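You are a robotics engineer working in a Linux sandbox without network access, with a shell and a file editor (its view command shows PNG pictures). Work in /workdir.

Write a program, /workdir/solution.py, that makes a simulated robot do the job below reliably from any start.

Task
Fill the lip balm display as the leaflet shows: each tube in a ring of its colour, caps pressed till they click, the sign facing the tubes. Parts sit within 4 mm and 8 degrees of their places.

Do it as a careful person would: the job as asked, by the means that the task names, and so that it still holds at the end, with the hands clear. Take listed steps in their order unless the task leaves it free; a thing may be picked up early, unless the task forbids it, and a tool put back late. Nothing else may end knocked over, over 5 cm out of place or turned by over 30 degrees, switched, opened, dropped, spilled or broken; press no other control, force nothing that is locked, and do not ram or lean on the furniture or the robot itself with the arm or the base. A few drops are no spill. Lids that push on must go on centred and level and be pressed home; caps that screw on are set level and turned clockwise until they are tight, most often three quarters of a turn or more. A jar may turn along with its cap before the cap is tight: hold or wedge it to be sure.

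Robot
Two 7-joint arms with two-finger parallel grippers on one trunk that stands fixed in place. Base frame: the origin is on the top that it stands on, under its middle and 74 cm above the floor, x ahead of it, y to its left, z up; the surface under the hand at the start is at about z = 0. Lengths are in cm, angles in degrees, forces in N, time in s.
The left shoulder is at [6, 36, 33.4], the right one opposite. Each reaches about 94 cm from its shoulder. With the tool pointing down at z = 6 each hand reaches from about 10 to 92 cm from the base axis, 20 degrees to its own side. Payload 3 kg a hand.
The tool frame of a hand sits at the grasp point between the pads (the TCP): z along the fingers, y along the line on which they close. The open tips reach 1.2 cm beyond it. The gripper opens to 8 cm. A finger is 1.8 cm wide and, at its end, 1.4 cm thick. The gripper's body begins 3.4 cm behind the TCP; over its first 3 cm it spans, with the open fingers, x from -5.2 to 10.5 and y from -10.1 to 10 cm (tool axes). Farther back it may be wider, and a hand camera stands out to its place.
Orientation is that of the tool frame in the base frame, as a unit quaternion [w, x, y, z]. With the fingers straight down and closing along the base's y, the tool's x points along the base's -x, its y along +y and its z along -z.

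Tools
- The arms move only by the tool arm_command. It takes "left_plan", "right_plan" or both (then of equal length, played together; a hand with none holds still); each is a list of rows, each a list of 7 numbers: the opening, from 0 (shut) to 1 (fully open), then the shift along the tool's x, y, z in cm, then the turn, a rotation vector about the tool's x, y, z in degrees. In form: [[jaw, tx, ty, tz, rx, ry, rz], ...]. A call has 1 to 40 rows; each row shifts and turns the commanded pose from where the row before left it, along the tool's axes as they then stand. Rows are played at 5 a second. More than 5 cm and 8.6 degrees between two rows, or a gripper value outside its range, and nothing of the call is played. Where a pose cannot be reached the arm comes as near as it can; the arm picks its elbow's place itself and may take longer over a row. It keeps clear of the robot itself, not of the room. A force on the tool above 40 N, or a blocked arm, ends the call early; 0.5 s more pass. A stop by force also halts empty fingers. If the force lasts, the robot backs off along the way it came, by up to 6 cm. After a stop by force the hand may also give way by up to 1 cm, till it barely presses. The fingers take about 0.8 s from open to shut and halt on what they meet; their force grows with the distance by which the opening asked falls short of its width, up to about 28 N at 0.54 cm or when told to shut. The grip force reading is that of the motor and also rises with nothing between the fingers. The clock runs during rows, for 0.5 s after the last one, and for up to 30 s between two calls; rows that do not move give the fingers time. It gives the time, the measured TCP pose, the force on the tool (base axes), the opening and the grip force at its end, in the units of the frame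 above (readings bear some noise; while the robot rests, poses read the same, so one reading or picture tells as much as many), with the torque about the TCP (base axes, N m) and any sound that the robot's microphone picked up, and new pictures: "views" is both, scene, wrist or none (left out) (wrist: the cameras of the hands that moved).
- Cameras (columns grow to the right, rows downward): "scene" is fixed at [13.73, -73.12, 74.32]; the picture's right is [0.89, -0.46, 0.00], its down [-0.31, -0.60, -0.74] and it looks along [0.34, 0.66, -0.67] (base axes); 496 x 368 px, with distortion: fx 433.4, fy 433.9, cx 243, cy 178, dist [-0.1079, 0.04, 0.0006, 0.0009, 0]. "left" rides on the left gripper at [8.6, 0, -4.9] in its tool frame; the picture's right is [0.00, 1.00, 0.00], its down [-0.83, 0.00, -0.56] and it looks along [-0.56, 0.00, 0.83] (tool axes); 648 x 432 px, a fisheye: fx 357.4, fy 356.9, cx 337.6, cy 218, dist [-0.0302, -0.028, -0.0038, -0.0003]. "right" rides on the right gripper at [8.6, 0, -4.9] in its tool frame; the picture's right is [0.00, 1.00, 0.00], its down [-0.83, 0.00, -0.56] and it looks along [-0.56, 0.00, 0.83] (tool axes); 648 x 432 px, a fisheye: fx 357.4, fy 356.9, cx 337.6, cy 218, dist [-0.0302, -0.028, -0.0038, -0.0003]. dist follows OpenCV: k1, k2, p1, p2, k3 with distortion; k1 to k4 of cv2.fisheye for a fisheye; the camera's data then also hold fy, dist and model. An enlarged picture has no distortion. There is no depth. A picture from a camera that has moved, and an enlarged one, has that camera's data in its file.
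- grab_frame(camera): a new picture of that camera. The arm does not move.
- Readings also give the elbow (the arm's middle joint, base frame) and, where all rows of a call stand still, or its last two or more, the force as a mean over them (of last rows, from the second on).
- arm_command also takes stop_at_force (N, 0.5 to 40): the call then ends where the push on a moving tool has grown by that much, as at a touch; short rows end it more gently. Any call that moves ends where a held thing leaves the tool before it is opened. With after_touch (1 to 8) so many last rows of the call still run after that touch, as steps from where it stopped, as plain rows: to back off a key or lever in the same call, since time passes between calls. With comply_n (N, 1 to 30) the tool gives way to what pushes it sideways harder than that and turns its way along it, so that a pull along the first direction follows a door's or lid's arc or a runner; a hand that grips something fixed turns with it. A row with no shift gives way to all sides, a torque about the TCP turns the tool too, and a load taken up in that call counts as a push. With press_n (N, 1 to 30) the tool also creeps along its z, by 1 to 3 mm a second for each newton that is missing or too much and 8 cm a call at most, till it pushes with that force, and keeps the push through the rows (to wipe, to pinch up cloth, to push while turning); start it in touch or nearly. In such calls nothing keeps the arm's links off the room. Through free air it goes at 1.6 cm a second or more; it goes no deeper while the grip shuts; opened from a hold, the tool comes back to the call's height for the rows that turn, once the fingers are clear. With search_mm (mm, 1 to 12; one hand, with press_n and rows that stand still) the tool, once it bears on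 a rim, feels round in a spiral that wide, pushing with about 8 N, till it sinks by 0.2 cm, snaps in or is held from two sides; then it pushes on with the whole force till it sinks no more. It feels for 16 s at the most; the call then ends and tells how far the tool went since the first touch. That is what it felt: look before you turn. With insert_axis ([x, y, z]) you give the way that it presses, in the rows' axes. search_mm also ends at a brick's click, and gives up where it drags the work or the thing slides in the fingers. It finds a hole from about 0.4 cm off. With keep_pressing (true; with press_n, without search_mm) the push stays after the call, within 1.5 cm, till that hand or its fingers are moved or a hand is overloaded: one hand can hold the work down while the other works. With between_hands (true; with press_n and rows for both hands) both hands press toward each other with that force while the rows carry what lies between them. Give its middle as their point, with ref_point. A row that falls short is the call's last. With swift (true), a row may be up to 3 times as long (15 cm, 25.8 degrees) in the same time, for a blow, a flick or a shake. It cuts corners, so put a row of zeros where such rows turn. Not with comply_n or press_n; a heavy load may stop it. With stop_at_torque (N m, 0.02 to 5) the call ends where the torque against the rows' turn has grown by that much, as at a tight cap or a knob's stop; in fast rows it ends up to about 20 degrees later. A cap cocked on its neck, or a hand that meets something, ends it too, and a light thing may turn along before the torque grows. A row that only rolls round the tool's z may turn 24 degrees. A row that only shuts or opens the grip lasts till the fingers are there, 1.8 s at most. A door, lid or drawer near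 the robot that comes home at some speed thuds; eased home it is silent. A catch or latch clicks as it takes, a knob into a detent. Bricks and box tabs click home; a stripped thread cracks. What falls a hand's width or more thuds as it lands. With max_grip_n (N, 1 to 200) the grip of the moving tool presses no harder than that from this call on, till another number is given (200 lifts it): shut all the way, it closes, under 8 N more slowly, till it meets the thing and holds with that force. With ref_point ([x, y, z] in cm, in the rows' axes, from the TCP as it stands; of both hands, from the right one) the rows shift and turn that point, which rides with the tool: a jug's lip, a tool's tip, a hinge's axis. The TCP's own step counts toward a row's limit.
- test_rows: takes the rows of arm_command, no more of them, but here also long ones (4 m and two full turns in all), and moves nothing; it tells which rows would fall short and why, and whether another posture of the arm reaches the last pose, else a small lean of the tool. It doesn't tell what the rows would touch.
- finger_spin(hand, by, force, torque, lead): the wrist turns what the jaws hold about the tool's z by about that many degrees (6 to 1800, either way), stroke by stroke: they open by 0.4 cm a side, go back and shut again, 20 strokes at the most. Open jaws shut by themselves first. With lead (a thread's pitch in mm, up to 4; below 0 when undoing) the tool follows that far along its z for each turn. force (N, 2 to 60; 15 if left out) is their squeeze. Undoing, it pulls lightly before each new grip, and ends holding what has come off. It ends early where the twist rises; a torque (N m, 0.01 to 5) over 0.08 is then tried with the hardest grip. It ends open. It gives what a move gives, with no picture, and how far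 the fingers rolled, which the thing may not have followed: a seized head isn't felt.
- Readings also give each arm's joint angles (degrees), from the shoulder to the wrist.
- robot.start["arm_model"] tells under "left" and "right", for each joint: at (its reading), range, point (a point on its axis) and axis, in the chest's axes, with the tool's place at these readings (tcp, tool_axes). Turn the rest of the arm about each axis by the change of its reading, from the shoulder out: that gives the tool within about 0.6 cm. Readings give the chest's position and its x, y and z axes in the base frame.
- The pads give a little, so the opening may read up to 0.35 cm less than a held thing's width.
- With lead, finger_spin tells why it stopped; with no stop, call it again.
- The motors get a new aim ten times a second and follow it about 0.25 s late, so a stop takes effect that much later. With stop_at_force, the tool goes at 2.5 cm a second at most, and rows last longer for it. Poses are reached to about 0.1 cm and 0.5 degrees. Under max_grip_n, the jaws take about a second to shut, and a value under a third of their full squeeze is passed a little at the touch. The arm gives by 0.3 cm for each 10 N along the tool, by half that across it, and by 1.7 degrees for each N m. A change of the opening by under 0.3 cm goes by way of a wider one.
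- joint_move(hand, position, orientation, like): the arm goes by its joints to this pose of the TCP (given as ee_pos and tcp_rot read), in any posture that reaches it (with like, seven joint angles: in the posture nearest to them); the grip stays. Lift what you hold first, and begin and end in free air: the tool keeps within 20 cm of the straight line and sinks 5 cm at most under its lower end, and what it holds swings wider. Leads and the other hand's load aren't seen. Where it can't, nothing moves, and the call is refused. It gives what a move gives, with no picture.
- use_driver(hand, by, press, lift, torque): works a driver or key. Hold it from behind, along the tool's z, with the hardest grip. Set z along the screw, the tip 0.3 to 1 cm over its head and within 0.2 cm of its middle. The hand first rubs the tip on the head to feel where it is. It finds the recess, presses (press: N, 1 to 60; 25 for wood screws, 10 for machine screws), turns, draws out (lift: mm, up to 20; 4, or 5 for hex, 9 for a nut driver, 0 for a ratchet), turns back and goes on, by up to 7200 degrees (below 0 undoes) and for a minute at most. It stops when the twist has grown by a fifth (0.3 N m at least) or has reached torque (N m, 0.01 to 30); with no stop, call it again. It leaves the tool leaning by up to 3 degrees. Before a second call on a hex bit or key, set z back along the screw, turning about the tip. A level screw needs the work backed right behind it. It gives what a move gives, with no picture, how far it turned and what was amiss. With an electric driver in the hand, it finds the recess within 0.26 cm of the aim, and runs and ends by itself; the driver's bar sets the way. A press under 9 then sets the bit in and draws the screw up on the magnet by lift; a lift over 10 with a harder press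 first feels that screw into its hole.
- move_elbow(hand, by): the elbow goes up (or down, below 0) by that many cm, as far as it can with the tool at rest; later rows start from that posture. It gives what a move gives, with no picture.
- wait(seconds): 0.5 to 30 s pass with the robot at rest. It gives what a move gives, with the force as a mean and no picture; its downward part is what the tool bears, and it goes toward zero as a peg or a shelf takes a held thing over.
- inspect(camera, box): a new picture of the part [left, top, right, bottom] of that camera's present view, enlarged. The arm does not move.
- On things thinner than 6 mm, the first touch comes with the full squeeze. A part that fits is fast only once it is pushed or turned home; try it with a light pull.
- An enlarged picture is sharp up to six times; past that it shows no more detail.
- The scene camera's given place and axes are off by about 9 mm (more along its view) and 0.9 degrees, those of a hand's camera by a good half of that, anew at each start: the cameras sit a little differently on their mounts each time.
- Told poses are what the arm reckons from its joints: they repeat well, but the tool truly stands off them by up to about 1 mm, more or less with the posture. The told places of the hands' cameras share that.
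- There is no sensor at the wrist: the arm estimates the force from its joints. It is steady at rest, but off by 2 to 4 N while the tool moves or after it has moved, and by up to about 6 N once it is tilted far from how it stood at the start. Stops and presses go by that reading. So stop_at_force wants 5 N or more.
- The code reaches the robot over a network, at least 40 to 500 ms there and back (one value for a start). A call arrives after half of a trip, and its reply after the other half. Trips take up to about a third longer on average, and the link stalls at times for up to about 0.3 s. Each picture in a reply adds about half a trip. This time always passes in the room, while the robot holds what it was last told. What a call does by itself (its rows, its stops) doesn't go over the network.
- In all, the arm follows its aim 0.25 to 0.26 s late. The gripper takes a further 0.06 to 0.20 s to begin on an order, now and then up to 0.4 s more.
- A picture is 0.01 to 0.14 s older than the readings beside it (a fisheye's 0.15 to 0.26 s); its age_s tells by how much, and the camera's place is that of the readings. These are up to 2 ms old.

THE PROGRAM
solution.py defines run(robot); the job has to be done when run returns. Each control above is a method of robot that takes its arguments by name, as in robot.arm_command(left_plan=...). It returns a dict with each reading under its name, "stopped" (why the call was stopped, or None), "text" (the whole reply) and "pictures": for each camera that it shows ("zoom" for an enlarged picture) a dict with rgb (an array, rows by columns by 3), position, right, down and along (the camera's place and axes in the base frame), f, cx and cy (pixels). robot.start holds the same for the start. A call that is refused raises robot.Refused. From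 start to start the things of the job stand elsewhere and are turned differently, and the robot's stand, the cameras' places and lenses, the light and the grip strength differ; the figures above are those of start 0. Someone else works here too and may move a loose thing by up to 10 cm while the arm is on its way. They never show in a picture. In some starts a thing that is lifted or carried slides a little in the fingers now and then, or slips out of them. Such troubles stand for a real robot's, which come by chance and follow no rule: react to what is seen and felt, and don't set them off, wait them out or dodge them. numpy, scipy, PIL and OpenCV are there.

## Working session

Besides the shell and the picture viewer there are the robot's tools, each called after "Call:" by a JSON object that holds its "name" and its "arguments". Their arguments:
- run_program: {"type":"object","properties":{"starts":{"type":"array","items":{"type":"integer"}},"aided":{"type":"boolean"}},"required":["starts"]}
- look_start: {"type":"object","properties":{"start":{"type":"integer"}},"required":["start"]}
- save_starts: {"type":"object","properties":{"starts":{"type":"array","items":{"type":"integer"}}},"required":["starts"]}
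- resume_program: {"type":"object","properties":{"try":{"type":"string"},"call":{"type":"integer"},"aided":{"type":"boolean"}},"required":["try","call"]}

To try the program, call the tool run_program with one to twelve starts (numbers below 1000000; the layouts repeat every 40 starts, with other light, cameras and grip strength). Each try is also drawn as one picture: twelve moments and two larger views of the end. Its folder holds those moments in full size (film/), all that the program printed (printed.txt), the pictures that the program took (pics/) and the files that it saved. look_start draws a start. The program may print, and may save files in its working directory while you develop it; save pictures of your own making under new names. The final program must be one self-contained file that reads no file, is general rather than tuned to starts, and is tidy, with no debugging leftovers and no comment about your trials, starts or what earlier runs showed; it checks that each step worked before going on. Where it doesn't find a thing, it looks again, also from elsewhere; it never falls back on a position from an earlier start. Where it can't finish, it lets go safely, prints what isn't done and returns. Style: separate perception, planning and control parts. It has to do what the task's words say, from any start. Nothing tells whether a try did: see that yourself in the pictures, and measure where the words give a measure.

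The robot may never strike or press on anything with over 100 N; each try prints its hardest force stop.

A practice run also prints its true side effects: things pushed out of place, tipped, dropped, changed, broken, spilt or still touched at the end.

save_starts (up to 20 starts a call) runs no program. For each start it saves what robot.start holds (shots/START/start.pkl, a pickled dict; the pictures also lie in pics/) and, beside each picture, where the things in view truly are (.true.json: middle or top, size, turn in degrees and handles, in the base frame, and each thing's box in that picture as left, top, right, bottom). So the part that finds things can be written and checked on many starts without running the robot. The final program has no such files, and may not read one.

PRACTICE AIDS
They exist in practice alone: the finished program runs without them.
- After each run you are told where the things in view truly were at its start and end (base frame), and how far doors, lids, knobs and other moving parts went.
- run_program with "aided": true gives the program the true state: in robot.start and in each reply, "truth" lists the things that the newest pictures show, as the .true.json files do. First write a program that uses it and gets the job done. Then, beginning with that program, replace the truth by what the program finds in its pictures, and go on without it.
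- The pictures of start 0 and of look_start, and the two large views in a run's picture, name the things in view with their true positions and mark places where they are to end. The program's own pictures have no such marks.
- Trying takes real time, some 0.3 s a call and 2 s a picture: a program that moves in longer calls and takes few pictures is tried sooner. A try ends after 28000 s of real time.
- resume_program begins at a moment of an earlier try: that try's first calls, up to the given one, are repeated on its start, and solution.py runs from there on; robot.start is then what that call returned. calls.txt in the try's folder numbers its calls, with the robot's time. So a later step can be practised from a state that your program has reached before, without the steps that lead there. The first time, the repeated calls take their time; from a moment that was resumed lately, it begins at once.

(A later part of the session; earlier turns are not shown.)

```bash
cd /workdir/dev && cat src/3_planning.py
```

```text
# =============================================================================
# Planning
# =============================================================================

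LENS = np.array([8.6, 0.0, -4.9])
SIGHT = np.array([-0.56, 0.0, 0.83])
TIGHT, ROOMY = 0.25, 1.3
OVER_PARTS = 6.5
WRIST_RADIUS = 6.5
HOVER = 8.0
RELEASE_SLACK = 0.6
EARLY_RELEASE = 0.9


class Arm:
    """Kinematics of one arm, from the robot's own description of it."""

    def __init__(self, name, model, chest):
        self.name = name
        self.zero, self.limits = np.array(model["at"]), np.array(model["range"])
        self.points, self.axes = np.array(model["point"]) + chest, unit(np.array(model["axis"]))
        self.tcp, self.tool = np.array(model["tcp"]) + chest, np.array(model["tool_axes"]).T
        self.shoulder = self.points[0]
        self.sense = np.sign(self.axes[0, 2])
        self.posture_at = lru_cache(maxsize=None)(self.solve)

    def column(self):
        x, y, z = self.shoulder
        return [Rod(np.array([x, y, z / 2]), UP, 8.0, z / 2), Rod(self.shoulder, UP, 10.0, 7.0)]

    def forward(self, joints):
        turns = turned(self.axes * (joints - self.zero)[:, None])
        axes, shift, points, directions = np.eye(3), np.zeros(3), [], []
        for turn, point, axis in zip(turns, self.points, self.axes):
            points.append(axes @ point + shift)
            directions.append(axes @ axis)
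            axes = axes @ turn
            shift = points[-1] - axes @ point
        return axes @ self.tcp + shift, axes @ self.tool, np.array(points), np.array(directions)

    def polar(self, pose):
        """Radius and azimuth of the wrist about the arm's base, and the yaw from that azimuth."""
        offset = pose.at - 21.0 * pose.axes[:, 2] - self.shoulder
        azimuth = heading(offset)
        return np.hypot(*offset[:2]), azimuth, wrap(pose.yaw - azimuth, 45.0 * self.sense)

    def guess(self, pose):
        """A quick price for the wrist's twist and stretch; infinite where plainly out of reach."""
        radius, _, twist = self.polar(pose)
        twist = abs(twist - 45.0 * self.sense)
        if not 26.0 < radius < 81.0 or twist > 175.0:
            return np.inf
        return (twist / 200.0) ** 2 + 0.5 * ramp(radius, 34.0, 26.0) + 0.5 * ramp(radius, 70.0, 81.0)

    def solve(self, x, y, z, yaw, pitch):
        pose = Pose(np.array([x, y, z], float), yaw, pitch)
        if not np.isfinite(self.guess(pose)):
            return None
        _, azimuth, twist = self.polar(pose)
        joints = np.array([self.sense * azimuth, 10.0, 0.0, 110.0, 0.0, 60.0, -self.sense * twist])
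        low, high = self.limits.T + [[2.0], [-2.0]]
        low[3] = 42.0
        stiffness = np.array([1.0, 1.0, 0.3, 1.0, 1.0, 1.0, 1.0])
        worst = np.inf
        for _ in range(25):
            at, axes, points, directions = self.forward(joints)
            miss = np.r_[pose.at - at, 20.0 * Rotation.from_matrix(pose.axes @ axes.T).as_rotvec()]
            size = np.linalg.norm(miss)
            if size < 0.1:
                return joints
            if abs(size - worst) < 0.02 * size:
                break
            worst = size
            slopes = np.vstack([np.cross(directions, at - points).T, 20.0 * directions.T]) * stiffness
            step = np.degrees(stiffness * (slopes.T @ np.linalg.solve(slopes @ slopes.T + np.eye(6), miss)))
            joints = np.clip(joints + step * min(1.0, 30.0 / np.abs(step).max()), low, high)
        return None

    def posture(self, pose):
        return self.posture_at(*np.rint(pose.at), round(wrap(pose.yaw)), round(pose.pitch))

    def strain(self, joints):
        """Grows as joints come near their ends or the arm near its full stretch."""
        margins = np.minimum(joints - self.limits[:, 0], self.limits[:, 1] - joints)
        return float(ramp(margins, 30.0, 5.0).sum() + ramp(joints[3], 70.0, 45.0) + abs(joints[2]) / 60.0)

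    def wrist_points(self, joints):
        """Middles of balls of WRIST_RADIUS that cover the wrist and the end of the forearm."""
        at, axes, points, directions = self.forward(joints)
        forearm = np.linspace(points[3], points[4], 6)[3:]
        return np.vstack([forearm + 5.0 * directions[5], forearm - 5.0 * directions[5],
                          at - np.array([[20.0], [25.0]]) * axes[:, 2]])

    def sweep(self, start, goal):
        """Poses from start to goal on a way that bends round the arm's base."""
        ends = np.array([[*self.polar(p), p.pitch, p.at[2], p.at[0] - 21.0 * p.axes[0, 2]] for p in (start, goal)])
        change = ends[1] - ends[0]
        count = max(norms(goal.at - start.at) / 3.3, np.hypot(change[1] + change[2], change[3]) / 8.0)
        poses = []
        for radius, azimuth, twist, pitch, z, ahead in np.linspace(*ends, int(count) + 2)[1:]:
            wrist = self.shoulder + radius * direction(azimuth)
            wrist[0] = min(wrist[0], max(ahead, FAR_LIMIT - 13.0))
            pose = Pose(wrist, azimuth + twist, pitch)
            poses.append(pose.shifted(21.0 * pose.axes[:, 2]).at_height(z))
        return poses

    def drawn_in(self, pose):
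        """A pose high up near this one, where the arm has room on all sides."""
        radius, azimuth, twist = self.polar(pose)
        at = self.shoulder + np.clip(radius, 40.0, 50.0) * direction(azimuth)
        return Pose(at, azimuth + twist).at_height(31.0)


def robot_shapes(arms):
    """The arms' columns, and the stand between them."""
    stand = [Rod(2.5 * UP, UP, 5.5, 2.5), Rod(35.0 * UP, UP, 3.0, 35.0),
             Box(np.array([1.5, 0.0, 6.0]), np.eye(3), np.array([7.5, 3.0, 6.0]))]
    return stand + [shape for arm in arms for shape in arm.column()]


@lru_cache(maxsize=None)
def finger_points(gap):
    points = []
    for z in spread(-3.4, 1.2, 0.46):
        half = np.array([np.interp(z, [-2.4, 0.0], [1.1, 0.9]), np.interp(z, [-2.4, 0.0], [1.3, 0.7]), 0.0])
        ring = Box(np.array([0.0, gap / 2 + half[1], z]), np.eye(3), half + [0, 0, 1e-3]).skin(0.45)
        ring = ring[ring[:, 2] > z]
        edge = (np.abs(ring[:, :2] - [0.0, gap / 2 + half[1]]) > half[:2] - 1e-6).any(1)
        points.append(ring if z > 1.1 else ring[edge])
    points = np.vstack(points)
    return np.vstack([points, points * [1, -1, 1]])


@lru_cache(maxsize=None)
def body_points():
    """The hand behind its fingers: palm, side box, camera and its stalk, last link."""
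    boxes = (((-2.1, -10.2, -7.0), (2.1, 10.2, -3.4)), ((-3.2, -10.2, -11.0), (3.2, 10.2, -7.0)),
             ((-5.2, -1.9, -8.4), (-2.1, 1.9, -4.2)), ((7.2, -2.4, -8.6), (9.6, 2.4, -4.7)),
             ((9.6, -2.4, -8.6), (11.0, 2.4, -5.8)), ((3.0, -1.5, -10.5), (7.2, 1.5, -7.2)))
    shapes = [Box((np.add(a, b)) / 2, np.eye(3), np.subtract(b, a) / 2) for a, b in boxes]
    shapes.append(Rod(np.array([0.0, 0.0, -16.0]), UP, 5.0, 5.0))
    points = [shape.skin(0.7 if shape.centre[2] > -7.5 else 1.2) for shape in shapes]
    points = np.vstack(points)
    return points[np.min([shape.distance(points) for shape in shapes], axis=0) > -1e-3]


def crowding(rooms):
    """The price of having so little room; infinite where it is too little."""
    return np.where(rooms >= TIGHT, 2.0 * ramp(rooms, ROOMY, TIGHT), np.inf)


class Cloud:
    """Points that ride with the tool, in bunches for quick tests of many poses."""

    def __init__(self, points):
        cells = np.unique(np.floor(points / 2.4), axis=0, return_inverse=True)[1].ravel()
        bunches = [points[cells == k] for k in range(cells.max() + 1)]
        size = max(len(bunch) for bunch in bunches)
        self.points = np.array([np.resize(bunch, (size, 3)) for bunch in bunches])
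        self.middles = (self.points.max(1) + self.points.min(1)) / 2
        self.radii = norms(self.points - self.middles[:, None]).max(1)

    def distances(self, poses, shapes, limit):
        """For each pose the distance to the nearest shape, or limit if that is less."""
        at, axes = np.array([p.at for p in poses]), np.array([p.axes for p in poses])
        middles = at[:, None] + self.middles @ axes.transpose(0, 2, 1)
        best = np.full(len(poses), float(limit))
        for shape in shapes:
            if norms(at - shape.centre).min() < shape.span + 22.0:
                rough = shape.distance(middles)
                best = np.minimum(best, (rough + self.radii).min(1))
                k, bunch = np.nonzero((rough - self.radii < best[:, None]) & (best[:, None] > 0.0))
                if len(k):
                    points = at[k, None] + self.points[bunch] @ axes[k].transpose(0, 2, 1)
                    np.minimum.at(best, k, shape.distance(points).min(1))
        return best


@lru_cache(maxsize=None)
def hand_clouds(gap):
    return Cloud(finger_points(gap)), Cloud(body_points())


def in_hand(thing, at, axes):
    return thing.moved(axes.T, -axes.T @ at)


def holding_pose(load, centre, yaw, lean=0.0):
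    """The tool pose that has the load's middle at centre, its axis leaning by lean."""
    axis = FINGERS_DOWN @ load.axis
    pose = Pose(centre, yaw, wrap(lean - np.degrees(np.arctan2(axis[0], axis[2]))))
    return pose.shifted(-pose.axes @ load.centre)


def lowest(shape):
    return float(shape.skin(1.0)[:, 2].min())


def squared(thing, pose):
    """The thing in the tool's frame once the pads have closed on it and squared it."""
    load = in_hand(thing, pose.at, pose.axes)
    if load.kind == "sign":
        return load
    keep = np.array([0, 1, 0]) if abs(load.axis[1]) > 0.8 else np.array([1, 0, 1])
    return replace(load, centre=load.centre * [1, 0, 1], axis=unit(load.axis * keep))


def width_across(load):
    """The width along the closing line of a thing that is given in the tool's frame."""
    if load.kind == "sign":
        return 2 * SIGN_HALF[1]
    along = min(abs(load.axis[1]), 1.0)
    return LENGTH[load.kind] * along + 2 * RADIUS[load.kind] * np.sqrt(1.0 - along ** 2)


@dataclass(eq=False)
class Grasp:
    arm: Arm
    thing: object
    pose: Pose
    gap: float
    cost: float

    @property
    def load(self):
        return squared(self.thing, self.pose)

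    def following(self, thing):
        """The tool's pose for the same hold on the thing where it now is."""
        if thing.kind == "sign":
            turn = thing.yaw - self.thing.yaw
        else:
            turn = heading(thing.axis) - heading(self.thing.axis) if abs(thing.axis[2]) < 0.9 else 0.0
        at = thing.centre + about_z(turn) @ (self.pose.at - self.thing.centre)
        return Pose(at, self.pose.yaw + wrap(turn), self.pose.pitch).at_height(self.pose.at[2])

    @property
    def rise(self):
        """How far over its pose the fingers are clear of the thing."""
        tips = (self.pose.at + finger_points(round(self.gap, 1)) @ self.pose.axes.T)[:, 2].min()
        return self.thing.shape.skin(1.0)[:, 2].max() - tips + 0.8


@dataclass(eq=False)
class Transfer:
    """A grasp, and the tool's pose when it lets go: in the seat, or on a free spot."""
    grasp: Grasp
    goal: Pose
    cost: float
    seats: bool


class Planner:
    """Chooses grasps, places and ways that are in reach and touch nothing."""

    def __init__(self, arms, scene):
        self.arms, self.scene = arms, scene

    def rooms(self, poses, gap, obstacles, held=None, limit=ROOMY):
        """For each pose the room round the hand; below 0 where it comes too near the floor."""
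        fingers, body = hand_clouds(round(gap, 1))
        floors = [Box(-UP * 50.0, np.eye(3), np.array([500.0, 500.0, 50.0]))] + self.scene.trays
        rooms = np.minimum(fingers.distances(poses, obstacles, limit),
                           body.distances(poses, obstacles + ([held] if held else []), limit))
        grounded = (fingers.distances(poses, floors, 0.2) < 0.1) | (body.distances(poses, floors, 0.4) < 0.3)
        return np.where(grounded, -1.0, rooms)

    def effort(self, arm, poses):
        """How hard these poses are for the arm, or None where one is out of its reach."""
        others = [s for s in self.scene.large() + [beyond_work()] if norms(s.centre[:2] - arm.shoulder[:2]) > 1.0]
        effort = 0.0
        for pose in poses:
            joints = arm.posture(pose)
            if joints is None:
                return None
            wrist = arm.wrist_points(joints)
            if min(wrist[:, 2].min() - 3.0, *(s.distance(wrist).min() for s in others)) < WRIST_RADIUS:
                return None
            apart = min(norms(wrist - other.shoulder).min() for other in self.arms if other is not arm)
            if apart < 19.0:
                return None
            effort = max(effort, arm.strain(joints) + 1.5 * ramp(apart, 34.0, 21.0) + ramp(apart, 23.0, 19.0))
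        return effort

    def best_in_reach(self, arm, poses, costs, count=2):
        """(cost, index) of the cheapest few poses that the arm reaches, also hovering over them."""
        found = []
        guesses = costs + np.array([arm.guess(pose) for pose in poses])
        for k in np.argsort(guesses):
            if len(found) == count or not np.isfinite(guesses[k]):
                break
            effort = self.effort(arm, [poses[k], poses[k].shifted(HOVER * UP)])
            if effort is not None:
                found.append((guesses[k] + effort, k))
        return found

    @staticmethod
    def hidden_shares(poses, target, shapes):
        """For each pose, how much of a small target other things hide from the camera."""
        eyes = np.array([pose.at + pose.axes @ LENS for pose in poses])[:, None, None]
        points = (target + np.vstack([np.eye(3), -np.eye(3)]) * 0.8)[:, None]
        rays = points + np.linspace(0.05, 0.9, 24)[:, None] * (eyes - points)
        hidden = np.zeros(rays.shape[:2], bool)
        for shape in shapes:
            if shape.distance(target) < 10.0:
                hidden |= shape.distance(rays).min(-1) < 0.0
        return hidden.mean(1)

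    # --- Grasps ---

    @staticmethod
    def styles(thing):
        """Ways to hold a thing: the price of their awkwardness, and their poses."""
        def around(pad, yaw, pitch):
            pose = Pose(pad, yaw, pitch)
            return pose.shifted(-PAD_MIDDLE * pose.axes[:, 2])

        def reach_below(pitch):
            return 0.9 * (np.cos(np.radians(pitch)) + abs(np.sin(np.radians(pitch))))

        def all_round(pad, off, pitch):
            return [around(pad + off * direction(yaw), yaw, pitch) for yaw in np.arange(0.0, 360.0, 10.0)]

        if thing.kind == "sign":
            for depth, yaw, pitch in product((2.5, 1.6), (0.0, 180.0), (0.0, 10.0, -10.0, 20.0, -20.0)):
                pad = thing.centre + (SIGN_HALF[2] - depth) * thing.axis
                yield abs(pitch) / 10.0 + 2.5 - depth, lambda a=(pad, thing.yaw + yaw, pitch): [around(*a)]
        elif abs(thing.axis[2]) > 0.9:
            heights = (3.9, 4.35, 2.9) if thing.kind == "tube" else (1.4, 2.0)
            pitches = (0.0, 10.0, -10.0, 20.0, -20.0, 30.0, -30.0, -35.0, 40.0, -40.0, 50.0, 55.0)
            for pitch, k, off in product(pitches, range(len(heights)), (0.0, 0.35, -0.35)):
                height = max(heights[k], reach_below(pitch) + 0.3) - LENGTH[thing.kind] / 2
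                price = 0.6 * k + 8.0 * abs(off) + abs(pitch - (0.0 if thing.upright else 45.0)) / 15.0
                yield price, lambda a=(thing.centre + height * UP, off, pitch): all_round(*a)
        else:
            skews = [0.0, 15.0, -15.0, 30.0, -30.0] + ([90.0, 75.0, 105.0] if thing.kind == "cap" else [])
            stations = (0.3, -0.7) if thing.kind == "tube" else (0.2,)
            pitches = (0.0, 15.0, -15.0, 25.0, -25.0, -33.0, -37.0, 35.0, 45.0, 50.0)
            floor = lowest(thing.shape)
            for skew, side, pitch, station in product(skews, (0.0, 180.0), pitches, stations):
                endwise = abs(skew) > 45.0
                pad = thing.centre + (0.0 if endwise else station) * thing.axis
                pad = pad + max(0.0, floor + reach_below(pitch) + 0.2 - pad[2]) * UP
                righting = 0.0 if endwise else pitch if side == 0.0 else -pitch
                price = (min(abs(skew), abs(skew - 90.0)) / 15.0 + endwise + 0.3 * (station < 0)
                         + (abs(righting - 45.0) / 15.0 if righting > 30.0 else 2.5 + abs(pitch) / 30.0))
                yield price, lambda a=(pad, heading(thing.axis) + side + skew, pitch): [around(*a)]

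    def grasps(self, thing, poses, price, arms, leeway):
        """The best few of these poses for each arm that touch nothing else and are in reach."""
        arms = [arm for arm in arms if any(np.isfinite(arm.guess(pose)) for pose in poses)]
        if not arms:
            return []
        obstacles = self.scene.obstacles(but=thing, leeway=leeway)
        gaps = width_across(in_hand(thing, poses[0].at, poses[0].axes)) + np.array([1.6, 0.6 if leeway else 0.8])
        costs = np.array([crowding(self.rooms(poses, gap, obstacles, thing.shape)) for gap in gaps]) + [[0.0], [0.5]]
        cost = price + costs.min(0)
        if thing.kind != "sign" and np.isfinite(cost).any():
            raised = [pose.shifted(3.0 * UP) for pose in poses]
            cost += 2.0 * self.hidden_shares(raised, thing.centre + 0.5 * UP, self.scene.solids(but=thing))
        return [Grasp(arm, thing, poses[k], gaps[costs[:, k].argmin()], total)
                for arm in arms for total, k in self.best_in_reach(arm, poses, cost)]

    # --- Places ---

    def seatings(self, arm, load, seat, ring, count=2):
        """(cost, pose) for the tool when it lets go of the load in its seat, the best first.

        Where the hand has no room so low, a tube is let go once its foot is in the ring.
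        """
        if load.kind == "sign":
            yaws, obstacles = [seat.yaw + 180.0 * (load.axes[0, 0] > 0)], self.scene.obstacles(self.scene.sign)
        else:
            yaws, obstacles = self.scene.block.yaw + np.arange(0.0, 360.0, 10.0), self.scene.obstacles(ring=ring)
        for short in (0.0, EARLY_RELEASE) if load.kind == "tube" else (0.0,):
            poses = [holding_pose(load, seat.centre + short * UP, yaw) for yaw in yaws]
            costs = crowding(self.rooms(poses, width_across(load) + RELEASE_SLACK, obstacles)) + 5.0 * short
            if load.kind != "sign":
                costs += 3.0 * self.hidden_shares([pose.shifted(4.0 * UP) for pose in poses],
                                                  seat.foot + (HOLE_DEPTH + 0.85) * UP,
                                                  self.scene.large() + self.scene.fitted(ring))
            found = sorted(self.best_in_reach(arm, poses, costs, count))
            if found:
                return [(cost, poses[k]) for cost, k in found]
        return []

    def free_spots(self, thing):
        """Open places on the bare table that both arms reach, the best first."""
        spots = lattice(np.arange(18.0, 55.0, 2.0), np.arange(-30.0, 31.0, 2.0), [1.0])
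        obstacles = self.scene.obstacles(but=thing) + self.scene.trays
        room = np.min([shape.distance(spots) for shape in obstacles], axis=0)
        tall = np.min([shape.distance(spots + 6.0 * UP) for shape in obstacles], axis=0)
        radii = np.array([norms(spots[:, :2] - arm.shoulder[:2]) for arm in self.arms])
        awkward = (ramp(radii, 36.0, 28.0) + ramp(radii, 66.0, 76.0)).sum(0)
        away = norms(spots - thing.centre)
        merit = np.minimum(room, 6.0) + 0.5 * np.minimum(tall, 12.0) - 4.0 * awkward - 0.03 * away
        chosen = []
        for k in np.argsort(-merit):
            if len(chosen) < 8 and room[k] > 2.0 and all(norms(spots[k] - c) > 4.0 for c in chosen):
                chosen.append(spots[k])
        return [spot * [1, 1, 0] for spot in chosen]

    def set_down(self, arm, load, thing):
        """A pose that stands the load up on a free spot, else one that lays it there."""
        obstacles = self.scene.obstacles(but=thing)
        level = holding_pose(load, np.zeros(3), 0.0).pitch
        if abs(load.axis[1]) > 0.8:
            leans = [-level]
        else:
            leans = [-np.sign(level) * a for a in ((0.0, 4.0) if load.kind == "tube" else (0.0, 6.0, 12.0, 18.0))]
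            leans += sorted((90.0, -90.0, 70.0, -70.0), key=lambda a: abs(wrap(level + a)) - abs(a))
        spots, cargo = self.free_spots(thing), Cloud(load.shape.skin(0.7))
        for lean in leans:
            model = holding_pose(load, np.zeros(3), 0.0, lean)
            model = model.shifted(-lowest(load.moved(model.axes, model.at).shape) * UP)
            if not -45.0 < model.pitch < 56.0 or self.rooms([model.shifted([-99.0, 0.0, 0.0])], 3.0, [])[0] < 0:
                continue
            for spot in spots:
                poses = [Pose(spot + about_z(yaw) @ model.at, yaw, model.pitch) for yaw in np.arange(0.0, 360.0, 20.0)]
                rooms = np.minimum(self.rooms(poses, 3.2, obstacles, limit=2.0), cargo.distances(poses, obstacles, 2.0))
                for _, k in sorted(self.best_in_reach(arm, poses, crowding(rooms - 0.5))):
                    return poses[k]
        return None

    def transfers(self, things, seat, ring, refused):
        """Ways to get one of the things into the seat, or else to a better spot, the best first."""
        styles = sorted(((price, thing, poses) for thing in things for price, poses in self.styles(thing)),
                        key=lambda style: style[0])
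        seatings = {}

        def straight(price, thing, poses, leeway):
            if not (thing.kind == "sign" or thing.upright and price < 2.2):
                return []
            poses = poses()
            load = squared(thing, poses[0])
            key = tuple(np.round([*load.centre, *load.axis, poses[0].yaw], 1))
            if key not in seatings:
                seatings[key] = {arm: self.seatings(arm, load, seat, ring) for arm in self.arms}
            able = [arm for arm in self.arms if seatings[key][arm]]
            return [Transfer(grasp, goal, grasp.cost + cost, True)
                    for grasp in self.grasps(thing, poses, price, able, leeway)
                    for cost, goal in seatings[key][grasp.arm][:1]]

        def by_a_free_spot(price, thing, poses, leeway):
            grasps = sorted(self.grasps(thing, poses(), price, self.arms, leeway), key=lambda grasp: grasp.cost)
            goals = [self.set_down(grasp.arm, grasp.load, thing) for grasp in grasps]
            return [Transfer(grasp, goal, grasp.cost, False) for grasp, goal in zip(grasps, goals) if goal]

        for leeway, way in product((0.0, 0.25, 0.7), (straight,) if seat.kind == "sign" else (straight, by_a_free_spot)):
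            found, enough = [], np.inf
            for style in styles:
                if style[0] > enough:
                    break
                found += [transfer for transfer in way(*style, leeway) if not refused(transfer)]
                if found:
                    enough = min(enough, style[0] + min(1.0, min(t.grasp.cost for t in found) - style[0]) - 0.2)
            if found:
                return sorted(found, key=lambda transfer: transfer.cost)
        return []

    # --- Ways ---

    def arch(self, arm, start, goal, gap, load):
        """Legs from start to goal: up, across at the least safe height, and down."""
        clouds = [*hand_clouds(round(gap, 1))] + ([Cloud(load.shape.skin(0.7))] if load else [])
        short = norms((goal.at - start.at)[:2]) < 8.0 and abs(wrap(goal.yaw - start.yaw)) < 12.0
        obstacles = self.scene.obstacles()
        below = [Box(-UP * 50.0, np.eye(3), np.array([500.0, 500.0, 50.0 + (2.0 if short else OVER_PARTS)]))]
        if not short:
            below += [Yielding(shape, -1.5) for shape in self.scene.fitted() + self.scene.small()]
            below += [Yielding(self.scene.sign.shape, -3.0)] if self.scene.sign else []
        for height in np.arange(min(start.at[2], goal.at[2]), 36.0, 1.5):
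            first, last = (pose.at_height(max(height, pose.at[2])) for pose in (start, goal))
            across = arm.sweep(first, last)
            needed = [min(1.2, 0.8 * cloud.distances([first, last], obstacles, 1.5).min()) for cloud in clouds]
            if min(needed) > 0.3 and all(cloud.distances(across, obstacles + below, 1.3).min() > room
                                         for cloud, room in zip(clouds, needed)):
                return [[first], across, [goal]]
        return None

    def route(self, arm, start, goal, gap, load):
        """Legs from start to goal, if need be by way of poses high up and drawn in."""
        legs = self.arch(arm, start, goal, gap, load)
        if legs:
            return legs
        first, last = arm.drawn_in(start), arm.drawn_in(goal)
        away, back = self.arch(arm, start, first, gap, load), self.arch(arm, last, goal, gap, load)
        return away + [arm.sweep(first, last)] + back if away and back else None

    def shows(self, pose, thing):
        """Whether the camera has a free view of a small thing from this pose."""
        return self.hidden_shares([pose], thing.centre + 0.5 * UP, self.scene.solids(but=thing))[0] < 0.4

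    def lookout(self, grasp):
        """A pose above a grasp from which the camera looks steeply down on the thing."""
        lean = 0.0 if grasp.thing.kind == "sign" else ramp(grasp.pose.pitch, 25.0, 0.0)
        poses = [grasp.pose.shifted(rise * UP + lean * back * direction(grasp.pose.yaw))
                 for back, rise in product((5.0, 2.5, 0.0), (7.0, 9.0, 12.0))]
        for pose, room in zip(poses, self.rooms(poses, grasp.gap, self.scene.obstacles())):
            if room >= ROOMY and self.effort(grasp.arm, [pose]) is not None:
                return pose
        return grasp.pose.shifted(HOVER * UP)

    @staticmethod
    def aimed(target, yaw, pitch, distance):
        """The tool pose whose camera looks at target from that distance."""
        pose = Pose(target, yaw, pitch)
        return pose.shifted(-pose.axes @ (LENS + distance * SIGHT))

    def viewpoints(self, arm, target, distances, count, yaws=range(0, 360, 20), pitches=(0.0, 20.0)):
        """Poses with a free view of target from ways as different as the arm allows, in order of twist."""
        poses = [self.aimed(target, *way) for way in product(yaws, pitches, distances)]
        rooms = self.rooms(poses, 8.0, self.scene.obstacles(), limit=2.5)
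        hidden = self.hidden_shares(poses, target, [s for s in self.scene.large() if s.distance(target) > 0.85])
        rated = [(self.effort(arm, [pose]), pose) for pose, fit in zip(poses, (rooms > 2.0) & (hidden < 0.4)) if fit]
        rated = sorted((r for r in rated if r[0] is not None), key=lambda r: r[0])
        poses = [pose for k, (effort, pose) in enumerate(rated) if effort < 0.8 or k < 2 * count]
        chosen = poses[:1]
        while len(chosen) < min(count, len(poses)):
            chosen.append(max(poses, key=lambda p: min(
                np.linalg.norm(p.axes - c.axes) + 0.02 * norms(p.at - c.at) for c in chosen)))
        return sorted(chosen, key=lambda pose: arm.polar(pose)[2])
```

```bash
cd /workdir/dev && sed -n '1,330p' src/2_perception.py
```

```text
# =============================================================================
# Perception
# =============================================================================

COLOURS = ("orange", "purple", "green")
PART_DOUBT = (0.3, 0.3, 0.05, 10.0, 0.5)
TUBE_DOUBT = (0.2, 0.2, 0.05, 0.1, 0.1)
LOAD_DOUBT = (0.3, 0.1, 0.3, 5.0)
SIGN_DOUBT = (0.3, 0.05, 0.01, 0.05)
HOLLOW = 0.15
SEAT_DOUBT = (0.1, 0.1, 0.1, 0.1, 0.1)


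@dataclass
class Camera:
    """What has been learnt about one hand's camera."""
    mount: np.ndarray = field(default_factory=lambda: np.zeros(6))
    table_tint: np.ndarray = None


class View:
    """One picture of a hand camera, and where the hand was."""

    def __init__(self, picture, camera, tool_at, tool_axes, gap):
        self.picture, self.camera = picture, camera
        self.tool_at, self.tool_axes = tool_at, tool_axes
        self.fingers = finger_shapes(tool_at, tool_axes, gap)
        self.focal = np.array([picture["f"], picture.get("fy", picture["f"])])
        self.middle = np.array([picture["cx"], picture["cy"]])
        self.fisheye = picture.get("model") == "fisheye"
        self.size = picture["rgb"].shape[:2]
        left, _, right = np.linalg.svd(np.array([picture[k] for k in ("right", "down", "along")]).T)
        self.told_axes = left @ right
        self.classes = {}
        self.remount()

    def remount(self):
        mount, tool = self.camera.mount, self.tool_axes
        self.eye = self.picture["position"] + tool @ mount[:3]
        self.axes = tool @ turned(mount[3:]) @ tool.T @ self.told_axes

    def project(self, points):
        q = (points - self.eye) @ self.axes
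        if self.fisheye:
            radius = np.hypot(q[..., 0], q[..., 1]) + 1e-9
            angle = np.minimum(np.arctan2(radius, q[..., 2]), 1.3)
            scale = angle * np.polyval([*self.picture["dist"][::-1], 1.0], angle ** 2) / radius
        else:
            scale = 1.0 / np.maximum(q[..., 2], 0.1)
        return q[..., :2] * scale[..., None] * self.focal + self.middle

    @staticmethod
    def read(image, pixels):
        flat = pixels.reshape(-1, 2).astype(np.float32)
        padded = np.pad(flat, ((0, -len(flat) % 1024), (0, 0))).reshape(-1, 1024, 2)
        values = cv2.remap(image, padded, None, cv2.INTER_LINEAR).reshape(-1, *image.shape[2:])
        return values[:len(flat)].reshape(pixels.shape[:-1] + image.shape[2:])

    def sample(self, image, points):
        return self.read(image, self.project(points))

    @cached_property
    def tint(self):
        """Red over green and blue over green, as logarithms: free of shading."""
        log = np.log(cv2.GaussianBlur(self.picture["rgb"].astype(np.float32), (0, 0), 0.8) + 4.0)
        return log[..., ::2] - log[..., 1:2]

    @cached_property
    def tone(self):
        """Tint and brightness together, for finding edges."""
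        log = np.log(cv2.GaussianBlur(self.picture["rgb"].astype(np.float32), (0, 0), 0.8) + 12.0)
        return np.dstack([2.5 * (log[..., ::2] - log[..., 1:2]), log.mean(-1)])

    @cached_property
    def pallor(self):
        """The weakest channel: high on the white block, low on rings and in holes."""
        least = cv2.GaussianBlur(self.picture["rgb"].astype(np.float32), (0, 0), 0.8).min(-1)
        return np.dstack([least / (np.percentile(least, 90) + 1.0)] * 2)

    def shade(self, name):
        """How well each pixel fits a class of colour, from 0 to 1."""
        if name not in self.classes:
            red, blue = np.moveaxis(self.tint - self.camera.table_tint, -1, 0)
            self.classes[name] = SHADES[name](red, blue).astype(np.float32)
        return self.classes[name]

    @cached_property
    def inside(self):
        rows, columns = np.indices(self.size)
        offset = (np.dstack([columns, rows]) - self.middle) / self.focal
        inside = np.linalg.norm(offset, axis=-1) < (0.88 if self.fisheye else np.inf)
        inside[:2] = inside[-2:] = inside[:, :2] = inside[:, -2:] = False
        return inside

    def open_to(self, shapes, margin=0.3):
        """1 where the picture shows neither the hand nor any of these shapes."""
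        mask = self.inside.astype(np.uint8)
        palm = Box(self.tool_at - 6.0 * self.tool_axes[:, 2], self.tool_axes, np.array([2.2, 10.2, 2.7]))
        for shape in [*shapes, *self.fingers, palm]:
            points = shape.skin(max(1.0, shape.span / 8))
            points = points[unit(points - self.eye) @ self.axes[:, 2] > 0.4]
            if len(points) > 2:
                pixels = np.clip(self.project(points), -3000, 3000).astype(np.int32)
                border = 2 * margin * self.focal[0] / max(np.linalg.norm(shape.centre - self.eye), 15.0)
                hull = cv2.convexHull(pixels)
                cv2.fillConvexPoly(mask, hull, 0)
                cv2.polylines(mask, [hull], True, 0, max(1, int(border)))
        return mask.astype(np.float32)

    def sees(self, points, shapes):
        """Which of the points lie in the picture with no shape before them."""
        seen = self.sample(self.inside.astype(np.float32), points) > 0.99
        steps = np.arange(0.3, 12.0, 0.3)[:, None, None]
        rays = points + steps * unit(self.eye - points)
        for shape in [*shapes, *self.fingers]:
            if shape.distance(points[:1])[0] < 40.0:
                seen &= shape.distance(rays).min(0) > 0.03
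        return seen


def paleness(red, blue):
    return (0.85 * blue - 0.53 * red) / 0.305


def warmth(red, blue):
    return red + 0.55 * blue


SHADES = {
    "white": lambda r, b: ramp(paleness(r, b), 0.3, 0.7) * ramp(np.abs(warmth(r, b) + 0.02), 0.14, 0.07),
    "orange": lambda r, b: ramp(r, 0.14, 0.28) * ramp(b, -0.12, -0.26),
    "purple": lambda r, b: ramp(b, 0.34, 0.5),
    "green": lambda r, b: ramp(r, -0.24, -0.44),
    "ring": lambda r, b: np.max([SHADES[colour](r, b) for colour in COLOURS], axis=0),
    "yellow": lambda r, b: ramp(b, -0.2, -0.32) * ramp(np.abs(r - 0.02), 0.2, 0.12),
    "brown": lambda r, b: (ramp(warmth(r, b), 0.04, 0.08) * ramp(warmth(r, b), 0.26, 0.2)
                           * ramp(np.abs(b), 0.28, 0.22)),
    "cream": lambda r, b: ramp(warmth(r, b), -0.015, -0.045) * ramp(b, -0.15, -0.05) * ramp(r, -0.3, -0.2),
    "wood": lambda r, b: (ramp(np.abs(warmth(r, b)), 0.1, 0.06) * ramp(paleness(r, b), 0.5, 0.3)
                          * ramp(b, -0.32, -0.24)),
}


def table_tint(views):
    """The tint of the bare table: the commonest one in the work area."""
    points = lattice(np.arange(14.0, 48.0, 0.5), np.arange(-45.0, 45.0, 0.5), [0.0])
    tints = np.vstack([v.sample(v.tint, points)[v.sample(v.open_to([]), points) > 0.99] for v in views])
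    middle = np.median(tints, axis=0)
    for _ in range(5):
        middle = tints[np.linalg.norm(tints - middle, axis=1) < 0.1].mean(0)
    return middle


def mosaic(views, masks, name, z):
    """Mean fit of a colour over the views at each cell of a level, and their number."""
    plane = Grid.plane(z)
    total, count = np.zeros(Grid.SHAPE), np.zeros(Grid.SHAPE)
    for view, mask in zip(views, masks):
        values = view.sample(np.dstack([view.shade(name) * mask, mask]), plane)
        total += values[..., 0]
        count += values[..., 1]
    return total / np.maximum(count, 0.5), count


# --- Fitting outlines to edges ------------------------------------------------

@dataclass
class Fit:
    values: np.ndarray
    support: float


def nearest_edges(view, image, points, tangents, reach):
    """For outline points: the edge pixel, the normal, px per cm and the contrast."""
    pixels = view.project(points)
    along = unit(view.project(points + 0.01 * tangents) - pixels)
    normal = along[:, ::-1] * [1.0, -1.0]
    scale = view.focal[0] / np.linalg.norm(points - view.eye, axis=1)
    step = np.maximum(reach * scale, 2.5) / 10.0
    across = np.arange(-12, 13)[:, None, None, None] * (normal * step[:, None])
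    beside = np.linspace(-0.06, 0.06, 5)[:, None, None] * (along * scale[:, None])
    profile = view.read(image, pixels + across + beside).mean(1)
    slope = np.linalg.norm(profile[4:] - profile[:-4], axis=-1)
    best = np.argmax(slope[1:-1] * np.exp(-0.5 * (np.arange(-9, 10)[:, None] / 9.0) ** 2), axis=0) + 1
    before, peak, after = (slope[best + k, np.arange(len(points))] for k in (-1, 0, 1))
    shift = np.clip(0.5 * (before - after) / np.minimum(before - 2 * peak + after, -1e-6), -1.0, 1.0)
    contrast = (peak - np.percentile(slope, 20, axis=0)) / np.minimum(4 * step / 3.0, 1.0)
    return pixels + normal * ((best - 10 + shift) * step)[:, None], normal, scale, contrast


def fit_outline(views, outline, start, doubt, blockers, reaches=(0.25, 0.15, 0.08, 0.06), layer="tone"):
    """Move an outline onto the edges that the views show.

    outline(values, view) gives points, tangents and which of them face the view;
    doubt tells how far each value may be from start.
    """
    start = np.asarray(start, float)
    values, support = start.copy(), 0.0
    for reach in reaches:
        found = []
        for view in views:
            points, tangents, facing = outline(values, view)
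            use = facing & view.sees(points, blockers)
            if use.any():
                edges = nearest_edges(view, getattr(view, layer), points[use], tangents[use], reach)
                found.append((view, use, *edges))
        if not found:
            return Fit(values, 0.0)
        trust = np.concatenate([ramp(f[5], 0.02, 0.2) for f in found])
        tolerance = np.concatenate([np.maximum(0.25 * reach, 0.5 / f[4]) for f in found])

        def misses(v):
            return np.concatenate([((view.project(outline(v, view)[0][use]) - edge) * normal).sum(1) / scale
                                   for view, use, edge, normal, scale, _ in found])

        base = misses(values)
        slopes = np.stack([(misses(values + 1e-3 * e) - base) / 1e-3 for e in np.eye(len(values))], 1)
        change = np.zeros(len(values))
        for _ in range(8):
            weight = trust / (1.0 + ((base + slopes @ change) / tolerance) ** 2) / (3 * tolerance) ** 2
            prior = np.diag(1.0 / np.square(doubt))
            change = np.linalg.solve(slopes.T * weight @ slopes + prior,
                                     prior @ (start - values) - slopes.T * weight @ base)
        values = values + change
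        agree = (np.abs(base + slopes @ change) < 2 * tolerance) & (trust > 0.2)
        support = agree.sum() / max(len(agree), 20)
    return Fit(values, support)


def circle(centre, first, second, radius, count):
    c, s, _ = direction(np.arange(count) * 360.0 / count).T[:, :, None]
    return centre + radius * (c * first + s * second), c * second - s * first


def ring_outline(values, view):
    block = Block(values[:3], values[3])
    rims = [circle(centre, *np.eye(3)[:2], RING_RADIUS, 24) for centre in block.place(RINGS)]
    points, tangents = (np.vstack(arrays) for arrays in zip(*rims))
    return points, tangents, np.ones(len(points), bool)


SIDES = {"tube": ((0.1, 4.5, RADIUS["tube"]), (4.8, 5.8, NECK_RADIUS)), "cap": ((0.1, 1.8, RADIUS["cap"]),)}
RIMS = {"tube": ((0.0, RADIUS["tube"], -1), (BODY_LENGTH, NECK_RADIUS, 0), (LENGTH["tube"], BALM_RADIUS, 1)),
        "cap": ((0.0, RADIUS["cap"], -1), (LENGTH["cap"], CROWN_RADIUS, 1))}


def part_outline(part, eye):
    offset = eye - part.foot
    height = offset @ part.axis
    toward = unit(offset - height * part.axis + 1e-6)
    distance = max(offset @ toward, 1.0)
    side = np.cross(part.axis, toward)
    pieces = []
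    for (low, high, radius), sense in product(SIDES[part.kind], (-1, 1)):
        graze = radius / distance
        line = (part.foot + spread(low, high, 0.2)[:, None] * part.axis
                + radius * (graze * toward + sense * np.sqrt(1 - graze ** 2) * side))
        pieces.append((line, np.tile(part.axis, (len(line), 1)), np.full(len(line), distance > 2.0)))
    for level, radius, end in RIMS[part.kind]:
        centre = part.foot + level * part.axis
        points, tangents = circle(centre, toward, side, radius, 32)
        face_on = end * (height - level) > 0.5
        near = ((points - centre) @ toward > 0.25 * radius) & (distance > 2.0)
        pieces.append((points, tangents, (near & (radius != BALM_RADIUS)) | face_on))
    return tuple(np.concatenate(arrays) for arrays in zip(*pieces))


def measure_part(views, part, blockers, doubt, rough=False):
    """Refine a loose or seated part; doubt is for x, y, z, its turn and its lean."""
    def at(values):
        axes = turned(values[3] * UP) @ turned(values[4] * unit(np.cross(UP, part.axis) + [1e-6, 0, 0]))
        return replace(part, centre=values[:3], axis=axes @ part.axis)

    fit = fit_outline(views, lambda values, view: part_outline(at(values), view.eye),
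                      [*part.centre, 0.0, 0.0], doubt, blockers, (0.4, 0.3) * rough + (0.25, 0.15, 0.08, 0.06))
    return at(fit.values), fit.support


def shifted_load(load, values):
    """A held thing after a shift in the tool's frame and a turn about the closing line."""
    turn = about_y(values[3])
    return load.moved(turn, values[:3] + PAD_MIDDLE * (UP - turn @ UP))


def held_outline(load, view):
    thing = load.moved(view.tool_axes, view.tool_at)
    return sign_outline(thing, view.eye, 24) if thing.kind == "sign" else part_outline(thing, view.eye)


def neck_contrast(view, tube):
    """How clearly the coloured body ends and the white neck begins just where this pose has it."""
    side = unit(np.cross(tube.axis, view.eye - tube.centre))
    around = direction(np.arange(-40.0, 41.0, 10.0))[:, :2] @ [np.cross(side, tube.axis), side]
    body, neck = (np.percentile(view.sample(view.pallor, tube.foot + level * tube.axis + radius * around)[:, 0], 30)
                  for level, radius in ((BODY_LENGTH - 0.3, RADIUS["tube"]), (BODY_LENGTH + 0.3, NECK_RADIUS)))
    return ramp((neck + 0.02) / (body + 0.02), 1.1, 1.7)


def measure_load(view, load):
    """How a thing lies between the pads. A tube or cap may have slid down or swung."""
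    down = -view.tool_axes[2] * [1.0, 0.0, 1.0]
    centred = np.array([0.0, -load.centre[1], 0.0, 0.0])
    starts = [(0.0, 0.0)] if load.kind == "sign" else product((0.0, 0.5, 1.0, 1.5, 2.0, -0.5), (0.0, 8.0, -8.0))
    best = (-1.0, load, 0.0)
    for slide, swing in starts:
        fit = fit_outline([view], lambda values, _: held_outline(shifted_load(load, values), view),
                          centred + [*slide * down, swing], SIGN_DOUBT if load.kind == "sign" else LOAD_DOUBT, [])
        found = shifted_load(load, fit.values)
        merit = fit.support - 0.1 * norms(fit.values[:3]) - 0.006 * abs(fit.values[3])
        if load.kind == "tube":
            merit += 0.5 * neck_contrast(view, found.moved(view.tool_axes, view.tool_at))
        if merit > best[0]:
            best = (merit, found, fit.support)
    return best[1:]


def is_seated(views, seat, blockers):
    """Whether a tube, a cap or the sign stands in this seat, or all but."""
    if seat.kind == "sign":
        found, support = measure_sign(views, seat, blockers)
    else:
        found, support = max((measure_part(views, replace(seat, centre=seat.centre + rise * UP), blockers, SEAT_DOUBT)
                              for rise in (0.0, CLICK_TRAVEL)), key=lambda result: result[1])
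    return support > (0.45 if seat.kind == "sign" else 0.55) and norms((found.centre - seat.centre)[:2]) < 0.4


def hollowness(view, cap):
    """The end of a cap that faces the view (1 or -1 along its axis), and how uneven its shade is."""
```

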